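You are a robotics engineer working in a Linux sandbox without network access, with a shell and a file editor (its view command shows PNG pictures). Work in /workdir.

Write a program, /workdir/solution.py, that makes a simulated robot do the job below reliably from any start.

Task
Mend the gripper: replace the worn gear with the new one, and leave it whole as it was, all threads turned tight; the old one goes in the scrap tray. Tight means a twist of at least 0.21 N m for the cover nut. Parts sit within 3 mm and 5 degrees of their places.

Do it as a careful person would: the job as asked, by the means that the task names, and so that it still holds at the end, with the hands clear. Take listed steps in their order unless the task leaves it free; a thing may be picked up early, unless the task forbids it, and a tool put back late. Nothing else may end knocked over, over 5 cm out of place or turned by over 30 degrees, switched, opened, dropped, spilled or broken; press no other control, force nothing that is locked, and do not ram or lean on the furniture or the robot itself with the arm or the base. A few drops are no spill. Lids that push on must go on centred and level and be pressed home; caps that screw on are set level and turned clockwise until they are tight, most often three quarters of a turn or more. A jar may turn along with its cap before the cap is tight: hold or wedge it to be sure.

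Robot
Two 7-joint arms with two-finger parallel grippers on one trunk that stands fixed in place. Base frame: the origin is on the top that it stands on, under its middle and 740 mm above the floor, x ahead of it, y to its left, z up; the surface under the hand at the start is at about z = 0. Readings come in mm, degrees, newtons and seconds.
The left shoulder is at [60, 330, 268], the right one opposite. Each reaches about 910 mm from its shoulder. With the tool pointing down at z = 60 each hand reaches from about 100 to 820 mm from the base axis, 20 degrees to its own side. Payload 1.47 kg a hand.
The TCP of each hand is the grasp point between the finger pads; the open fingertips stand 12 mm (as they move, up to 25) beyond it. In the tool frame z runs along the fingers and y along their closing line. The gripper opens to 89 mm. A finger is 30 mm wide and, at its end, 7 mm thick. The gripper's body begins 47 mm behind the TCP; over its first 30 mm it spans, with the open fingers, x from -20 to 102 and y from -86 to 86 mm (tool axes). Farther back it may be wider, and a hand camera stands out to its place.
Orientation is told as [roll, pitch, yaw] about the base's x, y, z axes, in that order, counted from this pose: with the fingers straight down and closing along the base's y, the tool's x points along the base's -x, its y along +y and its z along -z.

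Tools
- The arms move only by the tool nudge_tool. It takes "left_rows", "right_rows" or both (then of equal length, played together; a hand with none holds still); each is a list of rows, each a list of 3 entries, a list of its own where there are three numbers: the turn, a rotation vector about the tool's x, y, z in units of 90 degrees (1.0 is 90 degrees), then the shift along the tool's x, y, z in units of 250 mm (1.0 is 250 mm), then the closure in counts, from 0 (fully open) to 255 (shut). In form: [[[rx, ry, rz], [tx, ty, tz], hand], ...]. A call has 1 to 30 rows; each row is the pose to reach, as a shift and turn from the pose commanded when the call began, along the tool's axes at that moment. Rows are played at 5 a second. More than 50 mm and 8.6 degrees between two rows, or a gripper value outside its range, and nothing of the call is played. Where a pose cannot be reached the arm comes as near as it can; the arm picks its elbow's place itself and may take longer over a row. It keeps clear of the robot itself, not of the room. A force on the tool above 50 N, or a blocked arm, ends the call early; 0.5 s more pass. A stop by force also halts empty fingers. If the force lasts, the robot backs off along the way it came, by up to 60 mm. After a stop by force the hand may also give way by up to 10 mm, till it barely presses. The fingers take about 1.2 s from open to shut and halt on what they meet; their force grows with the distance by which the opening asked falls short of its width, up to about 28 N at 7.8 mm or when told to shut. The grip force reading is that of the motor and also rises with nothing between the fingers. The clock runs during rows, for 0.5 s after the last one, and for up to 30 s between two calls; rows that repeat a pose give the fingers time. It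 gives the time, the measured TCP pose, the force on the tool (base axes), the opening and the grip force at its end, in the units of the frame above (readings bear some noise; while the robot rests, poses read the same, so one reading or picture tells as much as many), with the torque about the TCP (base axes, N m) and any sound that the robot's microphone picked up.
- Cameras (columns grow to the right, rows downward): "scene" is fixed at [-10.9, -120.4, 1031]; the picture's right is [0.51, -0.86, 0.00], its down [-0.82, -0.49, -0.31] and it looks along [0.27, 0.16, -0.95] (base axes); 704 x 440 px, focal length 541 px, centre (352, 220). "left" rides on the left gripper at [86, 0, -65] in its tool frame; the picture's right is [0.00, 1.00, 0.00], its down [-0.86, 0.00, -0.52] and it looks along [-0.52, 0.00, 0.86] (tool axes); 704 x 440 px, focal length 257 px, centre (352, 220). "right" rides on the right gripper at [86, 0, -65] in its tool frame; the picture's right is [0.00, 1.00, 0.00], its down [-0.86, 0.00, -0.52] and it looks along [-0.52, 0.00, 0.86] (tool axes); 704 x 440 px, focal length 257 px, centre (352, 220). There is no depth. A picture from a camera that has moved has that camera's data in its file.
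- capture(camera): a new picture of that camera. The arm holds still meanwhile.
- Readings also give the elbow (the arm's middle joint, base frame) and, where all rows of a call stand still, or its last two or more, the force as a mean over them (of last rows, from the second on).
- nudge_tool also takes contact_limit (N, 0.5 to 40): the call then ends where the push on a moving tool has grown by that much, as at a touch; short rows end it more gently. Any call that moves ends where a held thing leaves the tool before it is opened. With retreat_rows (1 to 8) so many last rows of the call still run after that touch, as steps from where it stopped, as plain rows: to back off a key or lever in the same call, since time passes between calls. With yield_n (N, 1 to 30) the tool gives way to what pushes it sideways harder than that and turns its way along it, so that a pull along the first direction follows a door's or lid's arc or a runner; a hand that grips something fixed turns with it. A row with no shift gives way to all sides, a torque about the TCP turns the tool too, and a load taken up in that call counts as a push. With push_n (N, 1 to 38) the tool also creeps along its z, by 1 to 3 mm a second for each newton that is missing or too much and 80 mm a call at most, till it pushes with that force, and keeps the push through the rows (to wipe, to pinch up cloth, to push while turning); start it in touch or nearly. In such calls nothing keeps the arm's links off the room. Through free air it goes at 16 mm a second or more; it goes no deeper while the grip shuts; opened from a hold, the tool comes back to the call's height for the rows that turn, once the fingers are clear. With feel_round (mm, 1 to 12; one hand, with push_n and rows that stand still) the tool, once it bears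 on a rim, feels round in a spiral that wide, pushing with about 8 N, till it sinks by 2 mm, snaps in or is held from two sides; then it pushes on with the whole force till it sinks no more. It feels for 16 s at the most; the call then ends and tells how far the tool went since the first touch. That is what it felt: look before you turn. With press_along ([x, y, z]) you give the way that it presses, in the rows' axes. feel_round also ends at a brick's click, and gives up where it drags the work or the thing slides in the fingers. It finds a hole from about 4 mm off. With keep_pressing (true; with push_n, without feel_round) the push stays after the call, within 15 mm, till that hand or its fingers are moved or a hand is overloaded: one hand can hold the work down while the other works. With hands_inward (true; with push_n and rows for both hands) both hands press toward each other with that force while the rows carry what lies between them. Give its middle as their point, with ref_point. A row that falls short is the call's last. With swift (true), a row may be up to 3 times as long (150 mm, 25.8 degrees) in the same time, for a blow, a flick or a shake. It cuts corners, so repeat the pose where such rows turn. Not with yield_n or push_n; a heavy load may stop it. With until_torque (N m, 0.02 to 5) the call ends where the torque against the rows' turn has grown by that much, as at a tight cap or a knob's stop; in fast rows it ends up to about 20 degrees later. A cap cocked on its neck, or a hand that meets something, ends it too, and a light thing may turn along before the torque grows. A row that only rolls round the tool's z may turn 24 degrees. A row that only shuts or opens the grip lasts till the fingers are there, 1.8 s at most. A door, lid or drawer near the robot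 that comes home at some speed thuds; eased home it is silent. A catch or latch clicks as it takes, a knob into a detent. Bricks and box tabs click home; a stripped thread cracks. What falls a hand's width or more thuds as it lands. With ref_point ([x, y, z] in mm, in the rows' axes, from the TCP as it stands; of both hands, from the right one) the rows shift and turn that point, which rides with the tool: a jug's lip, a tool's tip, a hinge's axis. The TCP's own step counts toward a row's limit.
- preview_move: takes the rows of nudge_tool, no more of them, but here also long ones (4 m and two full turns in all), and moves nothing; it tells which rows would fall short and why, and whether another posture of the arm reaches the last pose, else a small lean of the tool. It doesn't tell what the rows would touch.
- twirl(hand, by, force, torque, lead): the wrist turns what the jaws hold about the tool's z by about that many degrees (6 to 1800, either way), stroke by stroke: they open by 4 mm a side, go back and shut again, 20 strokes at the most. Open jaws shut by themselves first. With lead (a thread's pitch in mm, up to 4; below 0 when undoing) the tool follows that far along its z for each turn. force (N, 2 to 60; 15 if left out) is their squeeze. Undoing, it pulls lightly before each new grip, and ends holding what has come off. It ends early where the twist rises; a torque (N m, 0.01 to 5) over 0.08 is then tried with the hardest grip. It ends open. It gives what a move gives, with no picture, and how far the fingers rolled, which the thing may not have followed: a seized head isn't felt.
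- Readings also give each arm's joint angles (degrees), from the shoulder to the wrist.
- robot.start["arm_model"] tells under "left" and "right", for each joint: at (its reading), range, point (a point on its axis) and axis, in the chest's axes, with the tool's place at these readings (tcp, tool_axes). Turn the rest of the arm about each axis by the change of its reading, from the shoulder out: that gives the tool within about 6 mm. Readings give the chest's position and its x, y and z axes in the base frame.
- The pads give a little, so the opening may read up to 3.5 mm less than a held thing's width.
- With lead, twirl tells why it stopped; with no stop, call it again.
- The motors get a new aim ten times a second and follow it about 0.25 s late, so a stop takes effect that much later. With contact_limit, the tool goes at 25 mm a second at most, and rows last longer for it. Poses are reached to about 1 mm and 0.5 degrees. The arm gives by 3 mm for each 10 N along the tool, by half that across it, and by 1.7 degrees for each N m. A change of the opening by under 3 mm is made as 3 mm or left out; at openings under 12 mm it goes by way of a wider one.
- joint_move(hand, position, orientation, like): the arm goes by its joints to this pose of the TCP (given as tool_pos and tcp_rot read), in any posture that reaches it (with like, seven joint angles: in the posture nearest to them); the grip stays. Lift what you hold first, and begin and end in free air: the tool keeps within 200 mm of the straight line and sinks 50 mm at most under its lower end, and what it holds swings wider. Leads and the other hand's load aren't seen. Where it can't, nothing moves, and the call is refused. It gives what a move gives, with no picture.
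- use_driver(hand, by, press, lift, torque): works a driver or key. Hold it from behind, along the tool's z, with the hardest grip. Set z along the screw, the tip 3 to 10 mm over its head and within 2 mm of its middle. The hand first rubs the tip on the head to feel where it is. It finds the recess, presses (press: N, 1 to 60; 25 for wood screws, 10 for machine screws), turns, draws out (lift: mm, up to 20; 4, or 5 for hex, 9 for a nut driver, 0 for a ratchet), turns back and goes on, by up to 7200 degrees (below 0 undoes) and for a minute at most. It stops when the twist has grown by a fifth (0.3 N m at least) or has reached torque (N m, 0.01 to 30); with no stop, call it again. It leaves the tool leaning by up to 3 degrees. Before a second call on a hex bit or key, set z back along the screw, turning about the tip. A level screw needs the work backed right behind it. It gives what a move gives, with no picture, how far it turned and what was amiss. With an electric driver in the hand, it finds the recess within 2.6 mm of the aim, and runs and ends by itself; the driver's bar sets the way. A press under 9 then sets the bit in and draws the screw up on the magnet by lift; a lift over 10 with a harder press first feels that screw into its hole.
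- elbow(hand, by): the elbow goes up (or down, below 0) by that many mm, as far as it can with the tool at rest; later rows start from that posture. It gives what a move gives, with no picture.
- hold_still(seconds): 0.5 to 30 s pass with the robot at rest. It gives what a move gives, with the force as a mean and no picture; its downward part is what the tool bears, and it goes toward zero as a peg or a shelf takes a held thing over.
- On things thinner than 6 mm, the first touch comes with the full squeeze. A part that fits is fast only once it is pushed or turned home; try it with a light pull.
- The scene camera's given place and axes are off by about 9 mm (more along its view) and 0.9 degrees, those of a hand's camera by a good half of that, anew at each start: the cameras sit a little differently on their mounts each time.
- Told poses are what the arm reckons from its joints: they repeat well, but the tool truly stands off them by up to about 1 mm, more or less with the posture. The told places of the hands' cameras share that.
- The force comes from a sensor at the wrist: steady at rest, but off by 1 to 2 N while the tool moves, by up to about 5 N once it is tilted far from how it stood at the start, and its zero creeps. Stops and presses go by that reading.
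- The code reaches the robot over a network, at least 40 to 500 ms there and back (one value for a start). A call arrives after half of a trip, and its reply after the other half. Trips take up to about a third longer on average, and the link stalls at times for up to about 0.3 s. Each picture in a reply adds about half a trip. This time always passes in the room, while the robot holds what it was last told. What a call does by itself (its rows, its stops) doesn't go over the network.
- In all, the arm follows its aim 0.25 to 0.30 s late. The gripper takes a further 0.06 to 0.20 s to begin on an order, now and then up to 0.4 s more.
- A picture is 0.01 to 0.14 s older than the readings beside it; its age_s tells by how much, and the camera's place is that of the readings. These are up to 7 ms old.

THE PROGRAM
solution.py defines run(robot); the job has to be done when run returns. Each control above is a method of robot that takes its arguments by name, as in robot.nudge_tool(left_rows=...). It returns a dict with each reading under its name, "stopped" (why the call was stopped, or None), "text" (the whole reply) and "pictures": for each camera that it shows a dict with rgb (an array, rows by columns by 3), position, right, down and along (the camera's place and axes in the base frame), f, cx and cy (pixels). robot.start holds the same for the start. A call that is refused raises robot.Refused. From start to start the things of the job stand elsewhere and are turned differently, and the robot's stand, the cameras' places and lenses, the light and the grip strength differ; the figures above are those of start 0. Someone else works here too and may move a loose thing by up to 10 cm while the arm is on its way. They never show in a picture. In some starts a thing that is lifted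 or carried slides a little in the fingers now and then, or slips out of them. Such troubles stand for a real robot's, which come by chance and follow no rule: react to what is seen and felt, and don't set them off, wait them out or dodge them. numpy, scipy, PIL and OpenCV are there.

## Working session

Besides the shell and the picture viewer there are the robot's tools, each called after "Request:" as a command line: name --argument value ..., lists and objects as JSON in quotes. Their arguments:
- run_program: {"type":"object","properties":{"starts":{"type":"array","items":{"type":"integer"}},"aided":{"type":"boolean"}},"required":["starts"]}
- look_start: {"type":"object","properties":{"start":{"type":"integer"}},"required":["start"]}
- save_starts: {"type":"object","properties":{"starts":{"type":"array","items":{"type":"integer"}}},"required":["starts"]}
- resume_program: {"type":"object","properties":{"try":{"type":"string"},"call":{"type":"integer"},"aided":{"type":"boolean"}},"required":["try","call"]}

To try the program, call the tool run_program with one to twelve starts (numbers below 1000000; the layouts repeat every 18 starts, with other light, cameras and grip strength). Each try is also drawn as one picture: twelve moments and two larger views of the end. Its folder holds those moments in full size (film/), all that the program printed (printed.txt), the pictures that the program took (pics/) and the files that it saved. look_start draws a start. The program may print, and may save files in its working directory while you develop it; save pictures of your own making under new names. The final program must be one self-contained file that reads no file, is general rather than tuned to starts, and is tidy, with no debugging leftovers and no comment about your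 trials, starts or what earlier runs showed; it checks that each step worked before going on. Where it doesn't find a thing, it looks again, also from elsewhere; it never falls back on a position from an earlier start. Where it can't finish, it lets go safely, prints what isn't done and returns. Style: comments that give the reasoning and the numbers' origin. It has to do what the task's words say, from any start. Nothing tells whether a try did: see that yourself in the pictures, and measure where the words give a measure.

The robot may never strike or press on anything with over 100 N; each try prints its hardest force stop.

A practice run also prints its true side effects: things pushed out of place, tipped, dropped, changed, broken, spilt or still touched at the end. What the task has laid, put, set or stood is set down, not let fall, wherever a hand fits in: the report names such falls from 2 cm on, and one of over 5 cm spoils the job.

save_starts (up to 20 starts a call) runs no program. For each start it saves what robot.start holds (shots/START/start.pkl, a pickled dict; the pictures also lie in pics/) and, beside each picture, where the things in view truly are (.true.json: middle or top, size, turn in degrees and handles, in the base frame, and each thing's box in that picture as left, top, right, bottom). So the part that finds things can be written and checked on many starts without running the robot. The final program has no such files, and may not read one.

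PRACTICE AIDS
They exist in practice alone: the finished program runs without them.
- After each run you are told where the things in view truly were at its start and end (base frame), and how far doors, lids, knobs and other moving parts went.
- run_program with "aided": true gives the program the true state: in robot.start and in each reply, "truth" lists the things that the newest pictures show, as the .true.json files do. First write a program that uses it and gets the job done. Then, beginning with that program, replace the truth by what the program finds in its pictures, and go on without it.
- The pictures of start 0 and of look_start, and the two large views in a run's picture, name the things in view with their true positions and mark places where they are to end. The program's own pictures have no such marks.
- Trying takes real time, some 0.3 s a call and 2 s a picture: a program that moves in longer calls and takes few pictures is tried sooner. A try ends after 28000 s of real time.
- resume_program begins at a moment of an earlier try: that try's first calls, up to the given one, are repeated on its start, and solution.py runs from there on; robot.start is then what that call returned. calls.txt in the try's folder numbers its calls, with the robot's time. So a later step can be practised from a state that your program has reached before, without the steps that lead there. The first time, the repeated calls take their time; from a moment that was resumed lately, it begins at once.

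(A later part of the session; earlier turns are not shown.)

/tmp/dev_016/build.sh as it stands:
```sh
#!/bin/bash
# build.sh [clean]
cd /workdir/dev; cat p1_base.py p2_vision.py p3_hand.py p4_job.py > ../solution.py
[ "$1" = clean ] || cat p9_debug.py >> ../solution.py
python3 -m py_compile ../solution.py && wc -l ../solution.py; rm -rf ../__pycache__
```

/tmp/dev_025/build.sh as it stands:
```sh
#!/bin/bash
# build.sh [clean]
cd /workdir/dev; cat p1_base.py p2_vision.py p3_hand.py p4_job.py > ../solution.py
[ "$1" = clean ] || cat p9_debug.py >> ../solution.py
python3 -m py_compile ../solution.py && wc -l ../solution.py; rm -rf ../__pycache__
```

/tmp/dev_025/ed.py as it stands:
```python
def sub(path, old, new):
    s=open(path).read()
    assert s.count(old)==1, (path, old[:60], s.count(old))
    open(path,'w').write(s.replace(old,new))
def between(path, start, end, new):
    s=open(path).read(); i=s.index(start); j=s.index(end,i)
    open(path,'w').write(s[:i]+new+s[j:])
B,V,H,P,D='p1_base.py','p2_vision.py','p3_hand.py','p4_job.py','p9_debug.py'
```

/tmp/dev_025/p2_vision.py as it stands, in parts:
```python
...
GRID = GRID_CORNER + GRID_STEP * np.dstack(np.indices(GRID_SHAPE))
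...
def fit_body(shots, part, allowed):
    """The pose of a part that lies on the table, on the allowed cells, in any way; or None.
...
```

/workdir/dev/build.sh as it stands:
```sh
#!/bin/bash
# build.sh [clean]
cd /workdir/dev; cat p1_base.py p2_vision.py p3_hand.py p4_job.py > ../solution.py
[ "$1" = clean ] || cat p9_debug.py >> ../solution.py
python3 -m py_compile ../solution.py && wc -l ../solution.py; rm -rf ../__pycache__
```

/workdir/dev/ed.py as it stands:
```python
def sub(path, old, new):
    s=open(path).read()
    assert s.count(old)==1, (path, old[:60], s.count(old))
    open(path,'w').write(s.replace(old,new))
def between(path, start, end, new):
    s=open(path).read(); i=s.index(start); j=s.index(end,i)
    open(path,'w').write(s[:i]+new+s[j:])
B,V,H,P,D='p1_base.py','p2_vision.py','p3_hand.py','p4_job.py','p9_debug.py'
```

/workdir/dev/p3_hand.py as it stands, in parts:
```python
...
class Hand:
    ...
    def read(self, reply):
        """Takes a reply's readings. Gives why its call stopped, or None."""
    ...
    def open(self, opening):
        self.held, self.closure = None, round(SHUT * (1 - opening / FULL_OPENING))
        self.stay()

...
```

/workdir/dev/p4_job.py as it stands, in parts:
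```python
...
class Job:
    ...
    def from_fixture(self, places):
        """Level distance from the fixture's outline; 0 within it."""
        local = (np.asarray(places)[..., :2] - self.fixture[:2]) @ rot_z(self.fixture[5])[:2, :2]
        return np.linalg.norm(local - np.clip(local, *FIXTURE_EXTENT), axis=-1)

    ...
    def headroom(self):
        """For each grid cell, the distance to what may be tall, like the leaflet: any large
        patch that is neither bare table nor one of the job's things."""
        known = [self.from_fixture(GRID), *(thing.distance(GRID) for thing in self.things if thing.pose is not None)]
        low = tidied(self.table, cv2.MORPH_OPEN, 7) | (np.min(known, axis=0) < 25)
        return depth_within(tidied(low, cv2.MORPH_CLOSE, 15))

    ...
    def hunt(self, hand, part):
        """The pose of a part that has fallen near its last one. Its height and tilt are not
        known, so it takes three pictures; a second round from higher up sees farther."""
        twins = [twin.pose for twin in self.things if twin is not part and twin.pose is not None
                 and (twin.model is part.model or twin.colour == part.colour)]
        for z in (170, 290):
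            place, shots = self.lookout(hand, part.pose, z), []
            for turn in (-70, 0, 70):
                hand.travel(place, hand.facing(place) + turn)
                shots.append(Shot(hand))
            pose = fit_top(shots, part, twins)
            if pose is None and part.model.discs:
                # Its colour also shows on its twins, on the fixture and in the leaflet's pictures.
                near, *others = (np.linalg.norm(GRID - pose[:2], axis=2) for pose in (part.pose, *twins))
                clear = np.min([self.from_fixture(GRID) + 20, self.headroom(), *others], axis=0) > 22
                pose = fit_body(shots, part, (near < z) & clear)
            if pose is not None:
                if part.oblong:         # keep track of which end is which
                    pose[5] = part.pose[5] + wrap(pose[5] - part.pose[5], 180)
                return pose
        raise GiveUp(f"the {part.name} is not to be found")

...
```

View /tmp/v.png

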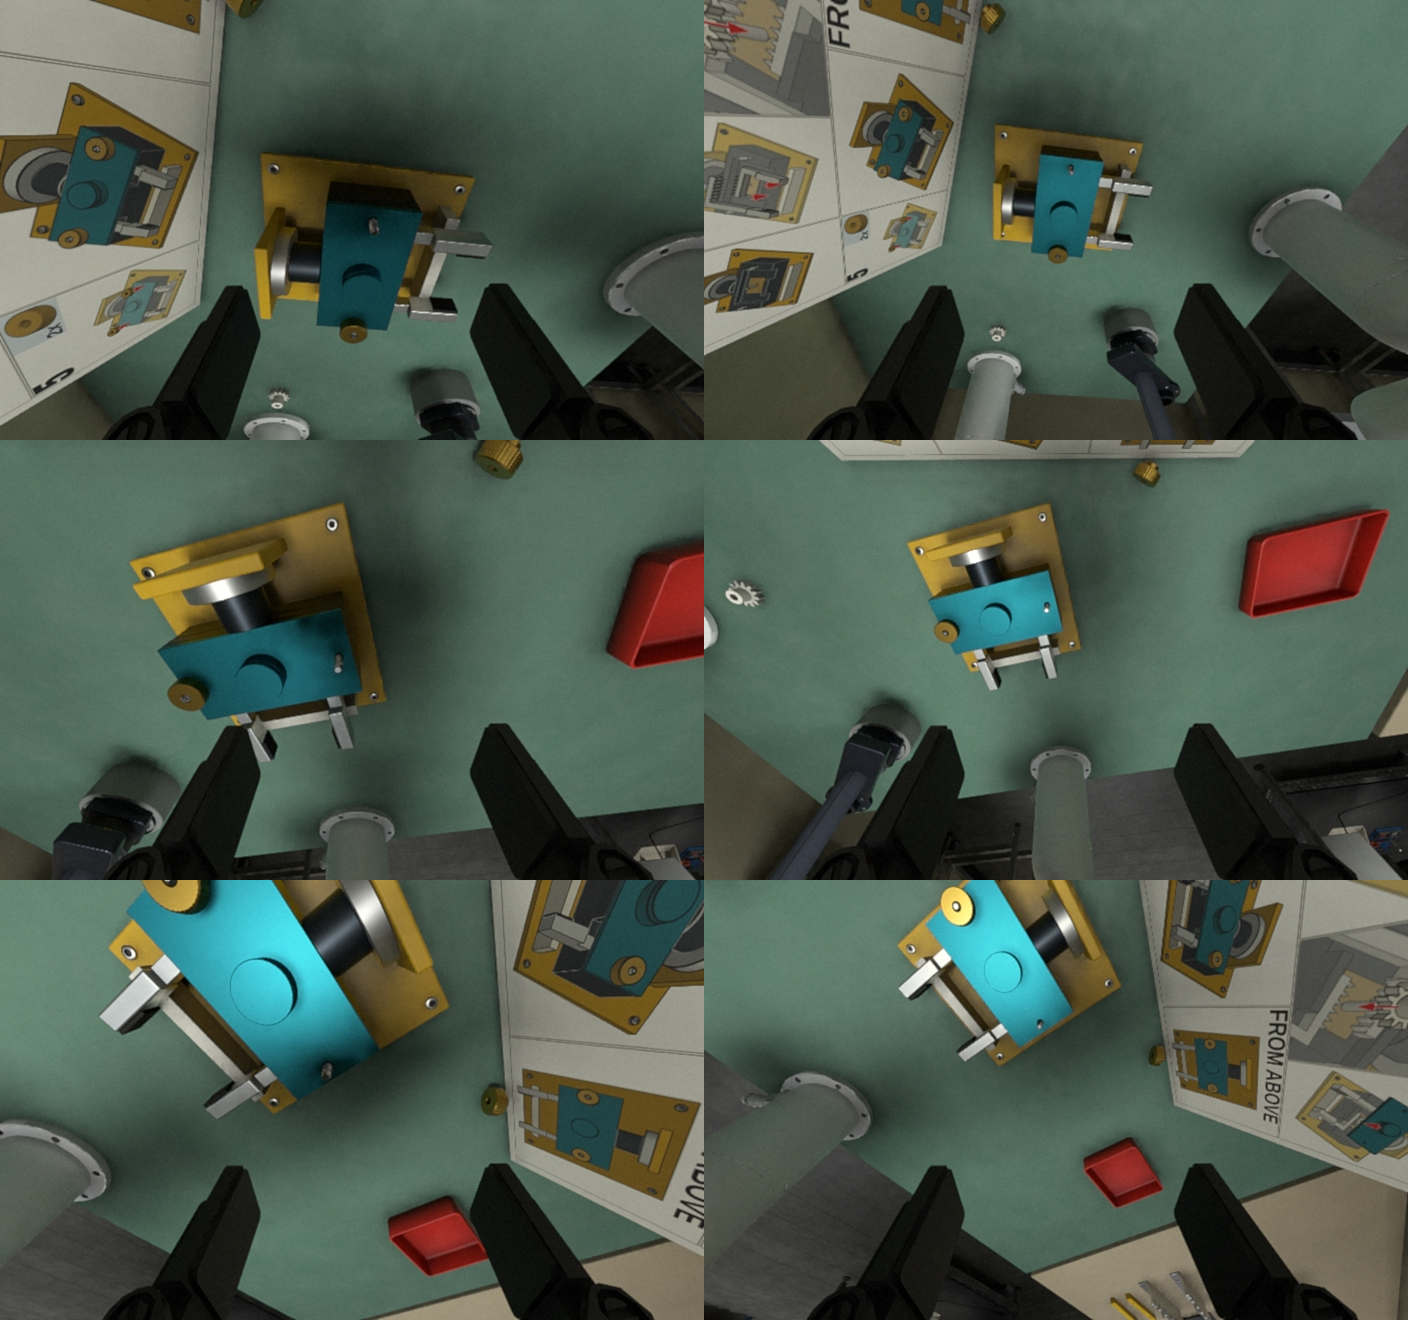

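```bash
cd /workdir/dev; cat > /tmp/e.py <<'EOF'
exec(open('ed.py').read())
sub(P,'''                near, *others = (np.linalg.norm(GRID - pose[:2], axis=2) for pose in (part.pose, *twins))
                clear = np.min([self.from_fixture(GRID) + 20, self.headroom(), *others], axis=0) > 22
                pose = fit_body(shots, part, (near < z) & clear)
''','''                others = [np.linalg.norm(GRID - twin[:2], axis=2) for twin in twins]
                pose = fit_body(shots, part, np.min([self.from_fixture(GRID) + 20, self.headroom(), *others], axis=0) > 22)
''')
EOF
python3 /tmp/e.py; ./build.sh
```

```text
1432 ../solution.py
```

Request:
run_program --starts '[52,53,54,55,56,57,58,59,60,61,62,63]'

```text
start 52: the program ran to its end; ended at 1188 s after 246 calls; force stops 0; side effects: none; picture: runs/029_start52/film.png
truly, at the start (base frame, mm): short jaw middle [316.0, 102.0, 46.0], turned -90.0 degrees; long jaw middle [337.0, 137.0, 46.0], turned -90.0 degrees; new gear middle [446.0, 615.0, 11.0], turned -159.0 degrees; gripper cover middle [375.0, 120.0, 60.0], turned -90.0 degrees; cover nut middle [375.0, 182.0, 63.0], turned -90.0 degrees; cover nut middle [375.0, 58.0, 63.0], turned -90.0 degrees; grip scrap top [335.0, -260.0, 4.0], turned -90.0 degrees; gripper leaflet middle [609.0, 77.0, 133.0], turned -102.0 degrees; scrap tray middle [335.0, -260.0, 15.0], turned -90.0 degrees
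truly, at the end (base frame, mm): short jaw middle [316.0, 102.0, 46.0], turned -90.0 degrees; long jaw middle [337.0, 137.0, 46.0], turned -90.0 degrees; new gear middle [375.0, 120.0, 50.0], turned -150.0 degrees; gripper cover middle [375.0, 120.0, 60.0], turned -90.0 degrees; cover nut middle [375.0, 182.0, 62.0], turned -61.0 degrees; cover nut middle [375.0, 58.0, 62.0], turned -123.0 degrees; worn gear middle [335.0, -260.0, 15.0], turned -130.0 degrees; grip scrap top [335.0, -260.0, 4.0], turned -90.0 degrees; gripper leaflet middle [609.0, 77.0, 133.0], turned -102.0 degrees
calls 246 t 1187.7

start 53: the program ran to its end; ended at 1164 s after 228 calls; force stops 0; side effects: none; picture: runs/029_start53/film.png
truly, at the start (base frame, mm): short jaw middle [216.0, 103.0, 46.0], turned -90.0 degrees; long jaw middle [236.0, 137.0, 46.0], turned -90.0 degrees; new gear middle [208.0, 364.0, 11.0], turned -133.0 degrees; gripper cover middle [275.0, 120.0, 60.0], turned -90.0 degrees; cover nut middle [275.0, 182.0, 63.0], turned -90.0 degrees; cover nut middle [275.0, 58.0, 63.0], turned -90.0 degrees; grip scrap top [235.0, -260.0, 4.0], turned -90.0 degrees; gripper leaflet middle [544.0, -6.0, 133.0], turned -89.0 degrees; scrap tray middle [235.0, -260.0, 15.0], turned -90.0 degrees
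truly, at the end (base frame, mm): short jaw middle [216.0, 103.0, 46.0], turned -90.0 degrees; long jaw middle [236.0, 137.0, 46.0], turned -90.0 degrees; gripper cover middle [275.0, 120.0, 60.0], turned -90.0 degrees; cover nut middle [275.0, 182.0, 62.0], turned 101.0 degrees; cover nut middle [275.0, 58.0, 62.0], turned 180.0 degrees; worn gear middle [236.0, -259.0, 15.0], turned -131.0 degrees; grip scrap top [235.0, -260.0, 4.0], turned -90.0 degrees; gripper leaflet middle [544.0, -6.0, 133.0], turned -89.0 degrees
calls 228 t 1163.5

start 54: the program ran to its end; ended at 1064 s after 206 calls; force stops 0; side effects: none; picture: runs/029_start54/film.png
truly, at the start (base frame, mm): short jaw middle [316.0, 103.0, 46.0], turned -90.0 degrees; long jaw middle [336.0, 137.0, 46.0], turned -90.0 degrees; new gear middle [202.0, 304.0, 11.0], turned -178.0 degrees; gripper cover middle [375.0, 120.0, 60.0], turned -90.0 degrees; cover nut middle [375.0, 182.0, 63.0], turned -90.0 degrees; cover nut middle [375.0, 58.0, 63.0], turned -90.0 degrees; grip scrap top [335.0, -260.0, 4.0], turned -90.0 degrees; scrap tray middle [335.0, -260.0, 15.0], turned -90.0 degrees; gripper leaflet middle [608.0, 202.0, 133.0], turned -84.0 degrees
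truly, at the end (base frame, mm): short jaw middle [316.0, 103.0, 46.0], turned -90.0 degrees; long jaw middle [337.0, 137.0, 46.0], turned -90.0 degrees; new gear middle [375.0, 120.0, 50.0], turned 150.0 degrees; gripper cover middle [375.0, 120.0, 60.0], turned -90.0 degrees; cover nut middle [375.0, 182.0, 62.0], turned 56.0 degrees; cover nut middle [375.0, 58.0, 62.0], turned -16.0 degrees; gripper leaflet middle [608.0, 202.0, 133.0], turned -84.0 degrees
calls 206 t 1063.6

start 55: the program ran to its end; ended at 1396 s after 221 calls; force stops 0; side effects: none; picture: runs/029_start55/film.png
truly, at the start (base frame, mm): short jaw middle [292.0, -128.0, 46.0], turned -45.0 degrees; long jaw middle [282.0, -89.0, 46.0], turned -45.0 degrees; new gear middle [153.0, 227.0, 11.0], turned 8.0 degrees; gripper cover middle [322.0, -74.0, 60.0], turned -45.0 degrees; cover nut middle [278.0, -30.0, 63.0], turned -45.0 degrees; cover nut middle [366.0, -118.0, 63.0], turned -45.0 degrees; grip scrap top [562.0, -371.0, 4.0], turned -45.0 degrees; gripper leaflet middle [566.0, 13.0, 133.0], turned -58.0 degrees; scrap tray middle [562.0, -371.0, 15.0], turned -45.0 degrees
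truly, at the end (base frame, mm): short jaw middle [292.0, -128.0, 46.0], turned -45.0 degrees; long jaw middle [282.0, -89.0, 46.0], turned -45.0 degrees; new gear middle [322.0, -74.0, 50.0], turned -74.0 degrees; gripper cover middle [321.0, -74.0, 60.0], turned -45.0 degrees; cover nut middle [278.0, -30.0, 62.0], turned 40.0 degrees; cover nut middle [366.0, -118.0, 62.0], turned 31.0 degrees; worn gear middle [562.0, -371.0, 15.0], turned -94.0 degrees; grip scrap top [562.0, -371.0, 4.0], turned -45.0 degrees; gripper leaflet middle [566.0, 13.0, 133.0], turned -58.0 degrees
calls 221 t 1395.8

start 56: the program ran to its end; ended at 1079 s after 204 calls; force stops 0; side effects: none; picture: runs/029_start56/film.png
truly, at the start (base frame, mm): short jaw middle [216.0, 102.0, 46.0], turned -90.0 degrees; long jaw middle [237.0, 137.0, 46.0], turned -90.0 degrees; new gear middle [285.0, 369.0, 11.0], turned 107.0 degrees; gripper cover middle [275.0, 120.0, 60.0], turned -90.0 degrees; cover nut middle [275.0, 182.0, 63.0], turned -90.0 degrees; cover nut middle [275.0, 58.0, 63.0], turned -90.0 degrees; gripper leaflet middle [512.0, 87.0, 133.0], turned -88.0 degrees
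truly, at the end (base frame, mm): short jaw middle [216.0, 103.0, 46.0], turned -90.0 degrees; long jaw middle [237.0, 137.0, 46.0], turned -90.0 degrees; new gear middle [275.0, 119.0, 50.0], turned 58.0 degrees; gripper cover middle [275.0, 120.0, 60.0], turned -90.0 degrees; cover nut middle [275.0, 182.0, 62.0], turned -57.0 degrees; cover nut middle [275.0, 58.0, 62.0], turned 177.0 degrees; worn gear middle [236.0, -260.0, 15.0], turned -122.0 degrees; grip scrap top [235.0, -260.0, 4.0], turned -90.0 degrees; gripper leaflet middle [512.0, 87.0, 133.0], turned -88.0 degrees
calls 204 t 1079.4

start 57: the program ran to its end; ended at 1026 s after 182 calls; force stops 0; side effects: none; picture: runs/029_start57/film.png
truly, at the start (base frame, mm): short jaw middle [216.0, 102.0, 46.0], turned -90.0 degrees; long jaw middle [237.0, 137.0, 46.0], turned -90.0 degrees; new gear middle [361.0, 267.0, 11.0], turned -174.0 degrees; gripper cover middle [275.0, 120.0, 60.0], turned -90.0 degrees; cover nut middle [275.0, 182.0, 63.0], turned -90.0 degrees; cover nut middle [275.0, 58.0, 63.0], turned -90.0 degrees; grip scrap top [235.0, -260.0, 4.0], turned -90.0 degrees; gripper leaflet middle [558.0, 19.0, 133.0], turned -88.0 degrees; scrap tray middle [235.0, -260.0, 15.0], turned -90.0 degrees
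truly, at the end (base frame, mm): short jaw middle [216.0, 102.0, 46.0], turned -90.0 degrees; long jaw middle [237.0, 137.0, 46.0], turned -90.0 degrees; new gear middle [275.0, 120.0, 50.0], turned 180.0 degrees; gripper cover middle [274.0, 119.0, 60.0], turned -90.0 degrees; cover nut middle [275.0, 182.0, 62.0], turned 106.0 degrees; cover nut middle [275.0, 58.0, 62.0], turned -175.0 degrees; worn gear middle [236.0, -260.0, 15.0], turned -131.0 degrees; grip scrap top [235.0, -260.0, 4.0], turned -90.0 degrees; gripper leaflet middle [558.0, 19.0, 133.0], turned -88.0 degrees
calls 182 t 1026.2

start 58: the program ran to its end; ended at 1116 s after 206 calls; force stops 0; side effects: none; picture: runs/029_start58/film.png
truly, at the start (base frame, mm): short jaw middle [216.0, 102.0, 46.0], turned -90.0 degrees; long jaw middle [237.0, 137.0, 46.0], turned -90.0 degrees; new gear middle [322.0, 532.0, 11.0], turned -122.0 degrees; gripper cover middle [275.0, 120.0, 60.0], turned -90.0 degrees; cover nut middle [275.0, 182.0, 63.0], turned -90.0 degrees; cover nut middle [275.0, 58.0, 63.0], turned -90.0 degrees; grip scrap top [235.0, -260.0, 4.0], turned -90.0 degrees; gripper leaflet middle [527.0, 45.0, 133.0], turned -92.0 degrees
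truly, at the end (base frame, mm): short jaw middle [216.0, 102.0, 46.0], turned -90.0 degrees; long jaw middle [237.0, 137.0, 46.0], turned -90.0 degrees; new gear middle [275.0, 119.0, 50.0], turned -88.0 degrees; gripper cover middle [275.0, 120.0, 60.0], turned -90.0 degrees; cover nut middle [275.0, 182.0, 62.0], turned 178.0 degrees; cover nut middle [275.0, 58.0, 62.0], turned -32.0 degrees; worn gear middle [235.0, -259.0, 15.0], turned -131.0 degrees; grip scrap top [235.0, -260.0, 4.0], turned -90.0 degrees; gripper leaflet middle [527.0, 45.0, 133.0], turned -92.0 degrees
calls 206 t 1116.0

start 59: the program ran to its end; ended at 1070 s after 199 calls; force stops 0; side effects: none; picture: runs/029_start59/film.png
truly, at the start (base frame, mm): short jaw middle [216.0, 102.0, 46.0], turned -90.0 degrees; long jaw middle [237.0, 137.0, 46.0], turned -90.0 degrees; new gear middle [333.0, 354.0, 11.0], turned 125.0 degrees; gripper cover middle [275.0, 120.0, 60.0], turned -90.0 degrees; cover nut middle [275.0, 182.0, 63.0], turned -90.0 degrees; cover nut middle [275.0, 58.0, 63.0], turned -90.0 degrees; grip scrap top [235.0, -260.0, 4.0], turned -90.0 degrees; gripper leaflet middle [551.0, 0.0, 133.0], turned -93.0 degrees
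truly, at the end (base frame, mm): short jaw middle [216.0, 102.0, 46.0], turned -90.0 degrees; long jaw middle [237.0, 137.0, 46.0], turned -90.0 degrees; new gear middle [275.0, 120.0, 50.0], turned 179.0 degrees; gripper cover middle [275.0, 119.0, 60.0], turned -90.0 degrees; cover nut middle [275.0, 182.0, 62.0], turned -110.0 degrees; cover nut middle [275.0, 58.0, 62.0], turned -174.0 degrees; worn gear middle [236.0, -260.0, 15.0], turned -130.0 degrees; grip scrap top [236.0, -259.0, 4.0], turned -90.0 degrees; gripper leaflet middle [551.0, 0.0, 133.0], turned -93.0 degrees
calls 199 t 1069.8

start 60: the program ran to its end; ended at 1235 s after 233 calls; force stops 0; side effects: none; picture: runs/029_start60/film.png
truly, at the start (base frame, mm): short jaw middle [216.0, 102.0, 46.0], turned -90.0 degrees; long jaw middle [237.0, 137.0, 46.0], turned -90.0 degrees; new gear middle [265.0, 478.0, 11.0], turned -93.0 degrees; gripper cover middle [275.0, 120.0, 60.0], turned -90.0 degrees; cover nut middle [275.0, 182.0, 63.0], turned -90.0 degrees; cover nut middle [275.0, 58.0, 63.0], turned -90.0 degrees; grip scrap top [235.0, -260.0, 4.0], turned -90.0 degrees; gripper leaflet middle [513.0, 62.0, 133.0], turned -81.0 degrees; scrap tray middle [235.0, -260.0, 15.0], turned -90.0 degrees
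truly, at the end (base frame, mm): short jaw middle [216.0, 102.0, 46.0], turned -90.0 degrees; long jaw middle [237.0, 137.0, 46.0], turned -90.0 degrees; new gear middle [275.0, 120.0, 50.0], turned -61.0 degrees; gripper cover middle [274.0, 120.0, 60.0], turned -90.0 degrees; cover nut middle [275.0, 182.0, 62.0], turned 65.0 degrees; cover nut middle [275.0, 58.0, 62.0], turned -28.0 degrees; worn gear middle [239.0, -260.0, 15.0], turned -99.0 degrees; grip scrap top [235.0, -260.0, 4.0], turned -90.0 degrees; gripper leaflet middle [513.0, 62.0, 133.0], turned -81.0 degrees
calls 233 t 1234.4

start 61: the program ran to its end; ended at 1199 s after 207 calls; force stops 0; side effects: none; picture: runs/029_start61/film.png
truly, at the start (base frame, mm): short jaw middle [216.0, 102.0, 46.0], turned -90.0 degrees; long jaw middle [237.0, 137.0, 46.0], turned -90.0 degrees; new gear middle [244.0, 457.0, 11.0], turned -163.0 degrees; gripper cover middle [275.0, 120.0, 60.0], turned -90.0 degrees; cover nut middle [275.0, 182.0, 63.0], turned -90.0 degrees; cover nut middle [275.0, 58.0, 63.0], turned -90.0 degrees; grip scrap top [235.0, -260.0, 4.0], turned -90.0 degrees; gripper leaflet middle [512.0, -12.0, 133.0], turned -101.0 degrees
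truly, at the end (base frame, mm): short jaw middle [216.0, 102.0, 46.0], turned -90.0 degrees; long jaw middle [237.0, 137.0, 46.0], turned -90.0 degrees; new gear middle [275.0, 120.0, 50.0], turned 150.0 degrees; gripper cover middle [275.0, 120.0, 60.0], turned -90.0 degrees; cover nut middle [275.0, 182.0, 62.0], turned -80.0 degrees; cover nut middle [275.0, 58.0, 62.0], turned 67.0 degrees; worn gear middle [238.0, -259.0, 15.0], turned -130.0 degrees; grip scrap top [235.0, -260.0, 4.0], turned -90.0 degrees; gripper leaflet middle [512.0, -12.0, 133.0], turned -101.0 degrees
calls 207 t 1198.7

start 62: the program ran to its end; ended at 1069 s after 186 calls; force stops 0; side effects: none; picture: runs/029_start62/film.png
truly, at the start (base frame, mm): short jaw middle [216.0, 103.0, 46.0], turned -90.0 degrees; long jaw middle [236.0, 137.0, 46.0], turned -90.0 degrees; new gear middle [272.0, 245.0, 11.0], turned -80.0 degrees; gripper cover middle [275.0, 120.0, 60.0], turned -90.0 degrees; cover nut middle [275.0, 182.0, 63.0], turned -90.0 degrees; cover nut middle [275.0, 58.0, 63.0], turned -90.0 degrees; grip scrap top [235.0, -260.0, 4.0], turned -90.0 degrees; gripper leaflet middle [510.0, 209.0, 133.0], turned -76.0 degrees
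truly, at the end (base frame, mm): short jaw middle [216.0, 102.0, 46.0], turned -90.0 degrees; long jaw middle [237.0, 138.0, 46.0], turned -90.0 degrees; new gear middle [275.0, 120.0, 50.0], turned -87.0 degrees; gripper cover middle [274.0, 119.0, 60.0], turned -90.0 degrees; cover nut middle [275.0, 182.0, 62.0], turned 59.0 degrees; cover nut middle [275.0, 58.0, 62.0], turned -134.0 degrees; worn gear middle [232.0, -258.0, 15.0], turned -130.0 degrees; grip scrap top [236.0, -260.0, 4.0], turned -90.0 degrees; gripper leaflet middle [510.0, 209.0, 133.0], turned -76.0 degrees
calls 186 t 1068.8

start 63: the program ran to its end; ended at 1077 s after 202 calls; force stops 0; side effects: none; picture: runs/029_start63/film.png
truly, at the start (base frame, mm): short jaw middle [316.0, 103.0, 46.0], turned -90.0 degrees; long jaw middle [336.0, 137.0, 46.0], turned -90.0 degrees; new gear middle [256.0, 338.0, 11.0], turned 20.0 degrees; gripper cover middle [375.0, 120.0, 60.0], turned -90.0 degrees; cover nut middle [375.0, 182.0, 63.0], turned -90.0 degrees; cover nut middle [375.0, 58.0, 63.0], turned -90.0 degrees; grip scrap top [335.0, -260.0, 4.0], turned -90.0 degrees; gripper leaflet middle [603.0, 234.0, 133.0], turned -74.0 degrees; scrap tray middle [335.0, -260.0, 15.0], turned -90.0 degrees
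truly, at the end (base frame, mm): short jaw middle [316.0, 103.0, 46.0], turned -90.0 degrees; long jaw middle [337.0, 137.0, 46.0], turned -90.0 degrees; new gear middle [375.0, 120.0, 50.0], turned -1.0 degrees; gripper cover middle [375.0, 121.0, 60.0], turned -90.0 degrees; cover nut middle [375.0, 182.0, 62.0], turned 82.0 degrees; cover nut middle [375.0, 58.0, 62.0], turned -12.0 degrees; worn gear middle [335.0, -260.0, 15.0], turned -131.0 degrees; gripper leaflet middle [603.0, 234.0, 133.0], turned -74.0 degrees
calls 202 t 1076.9
```

```bash
cd /workdir; python3 dev/sum.py 029; for s in 52 53 54 55 56 57 58 59 60 61 62 63; do echo -n "$s: "; cat runs/029_start$s/printed.txt | tr '\n' ' '; echo; done; grep -h "< sits_home\|< lies_in_tray" runs/029_start53/log.txt runs/029_start54/log.txt
```

```text
029_start52 g 28.8 -880 -910 -550H -910 -900 -530H 1050 1060 85T 31T 1080 1080 58T 10T
      22:bring_near 72:retrieve 74:hunt 158:retrieve 160:hunt 168:hunt 184:sits_in_hand=False 184:insert=False
029_start53 g 28.6 -880 -920 -380H -870 -870 -600 1050 1060 83T 1T 1050 1060 85T 1T
      22:bring_near 68:pull_off 182:grip=False 184:find=False 184:bring_near
029_start54 g 28.5 -880 -910 -550H -910 -900 -530 1050 1060 113T 28T 1080 1080 20T 1T
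      22:bring_near 71:pull_off
029_start55 g 21.7 -870 -870 -510H -870 -870 -588 -360 -360 -360 -150H 1060 1060 443T 1T 1060 1060 113T 11T
      20:bring_near 66:pull_off 70:pull_off=False 72:pull_off 76:pull_off=False 78:pull_off 82:pull_off=False 84:pull_off 88:pull_off=False
029_start56 g 21.6 -880 -920 -380H -870 -870 -510H 1040 1050 82T 50T 1060 1060 84T 16T
      22:bring_near
029_start57 g 28.6 -880 -920 -380H -910 -910 -370H 1050 1050 83T 261T 1060 1060 108T 35T
      
029_start58 g 28.7 -880 -880 -560H -870 -870 -500H 1050 1050 83T 21T 1060 1060 284T 54T
      22:bring_near 132:grip=False
029_start59 g 28.6 -880 -920 -380H -870 -870 -500H 1060 1050 82T 20T 868 1091 240T 0T
      22:bring_near
029_start60 g 28.5 -880 -880 -560H -870 -871 -599 1050 1050 84T 15T 871 1060 269T 1T
      22:bring_near 67:pull_off 91:retrieve 93:hunt 116:lies_in_tray=False
029_start61 g 23.5 -870 -880 -590 -910 -910 -520H 1090 910 192T 403T 883 1062 341T 1T
      22:bring_near 53:pull_off
029_start62 g 28.7 -920 -920 -380H -870 -870 -600 1070 1080 61T 11T 874 1055 263T 1T
      47:pull_off
029_start63 g 21.5 -880 -910 -550H -910 -900 -360H 1050 1060 106T 21T 1080 1080 61T 10T
      22:bring_near
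52: calls 246 t 1187.7 
53: calls 228 t 1163.5 
54: calls 206 t 1063.6 
55: calls 221 t 1395.8 
56: calls 204 t 1079.4 
57: calls 182 t 1026.2 
58: calls 206 t 1116.0 
59: calls 199 t 1069.8 
60: calls 233 t 1234.4 
61: calls 207 t 1198.7 
62: calls 186 t 1068.8 
63: calls 202 t 1076.9 
 106  598.7    < lies_in_tray True
 127  640.0    < sits_home True
 148  681.4    < sits_home True
 174  892.5    < sits_home True
 226 1159.5    < sits_home True
 106  576.7    < lies_in_tray True
 128  615.8    < sits_home True
 149  654.4    < sits_home True
 176  860.3    < sits_home True
 204 1060.1    < sits_home True
```

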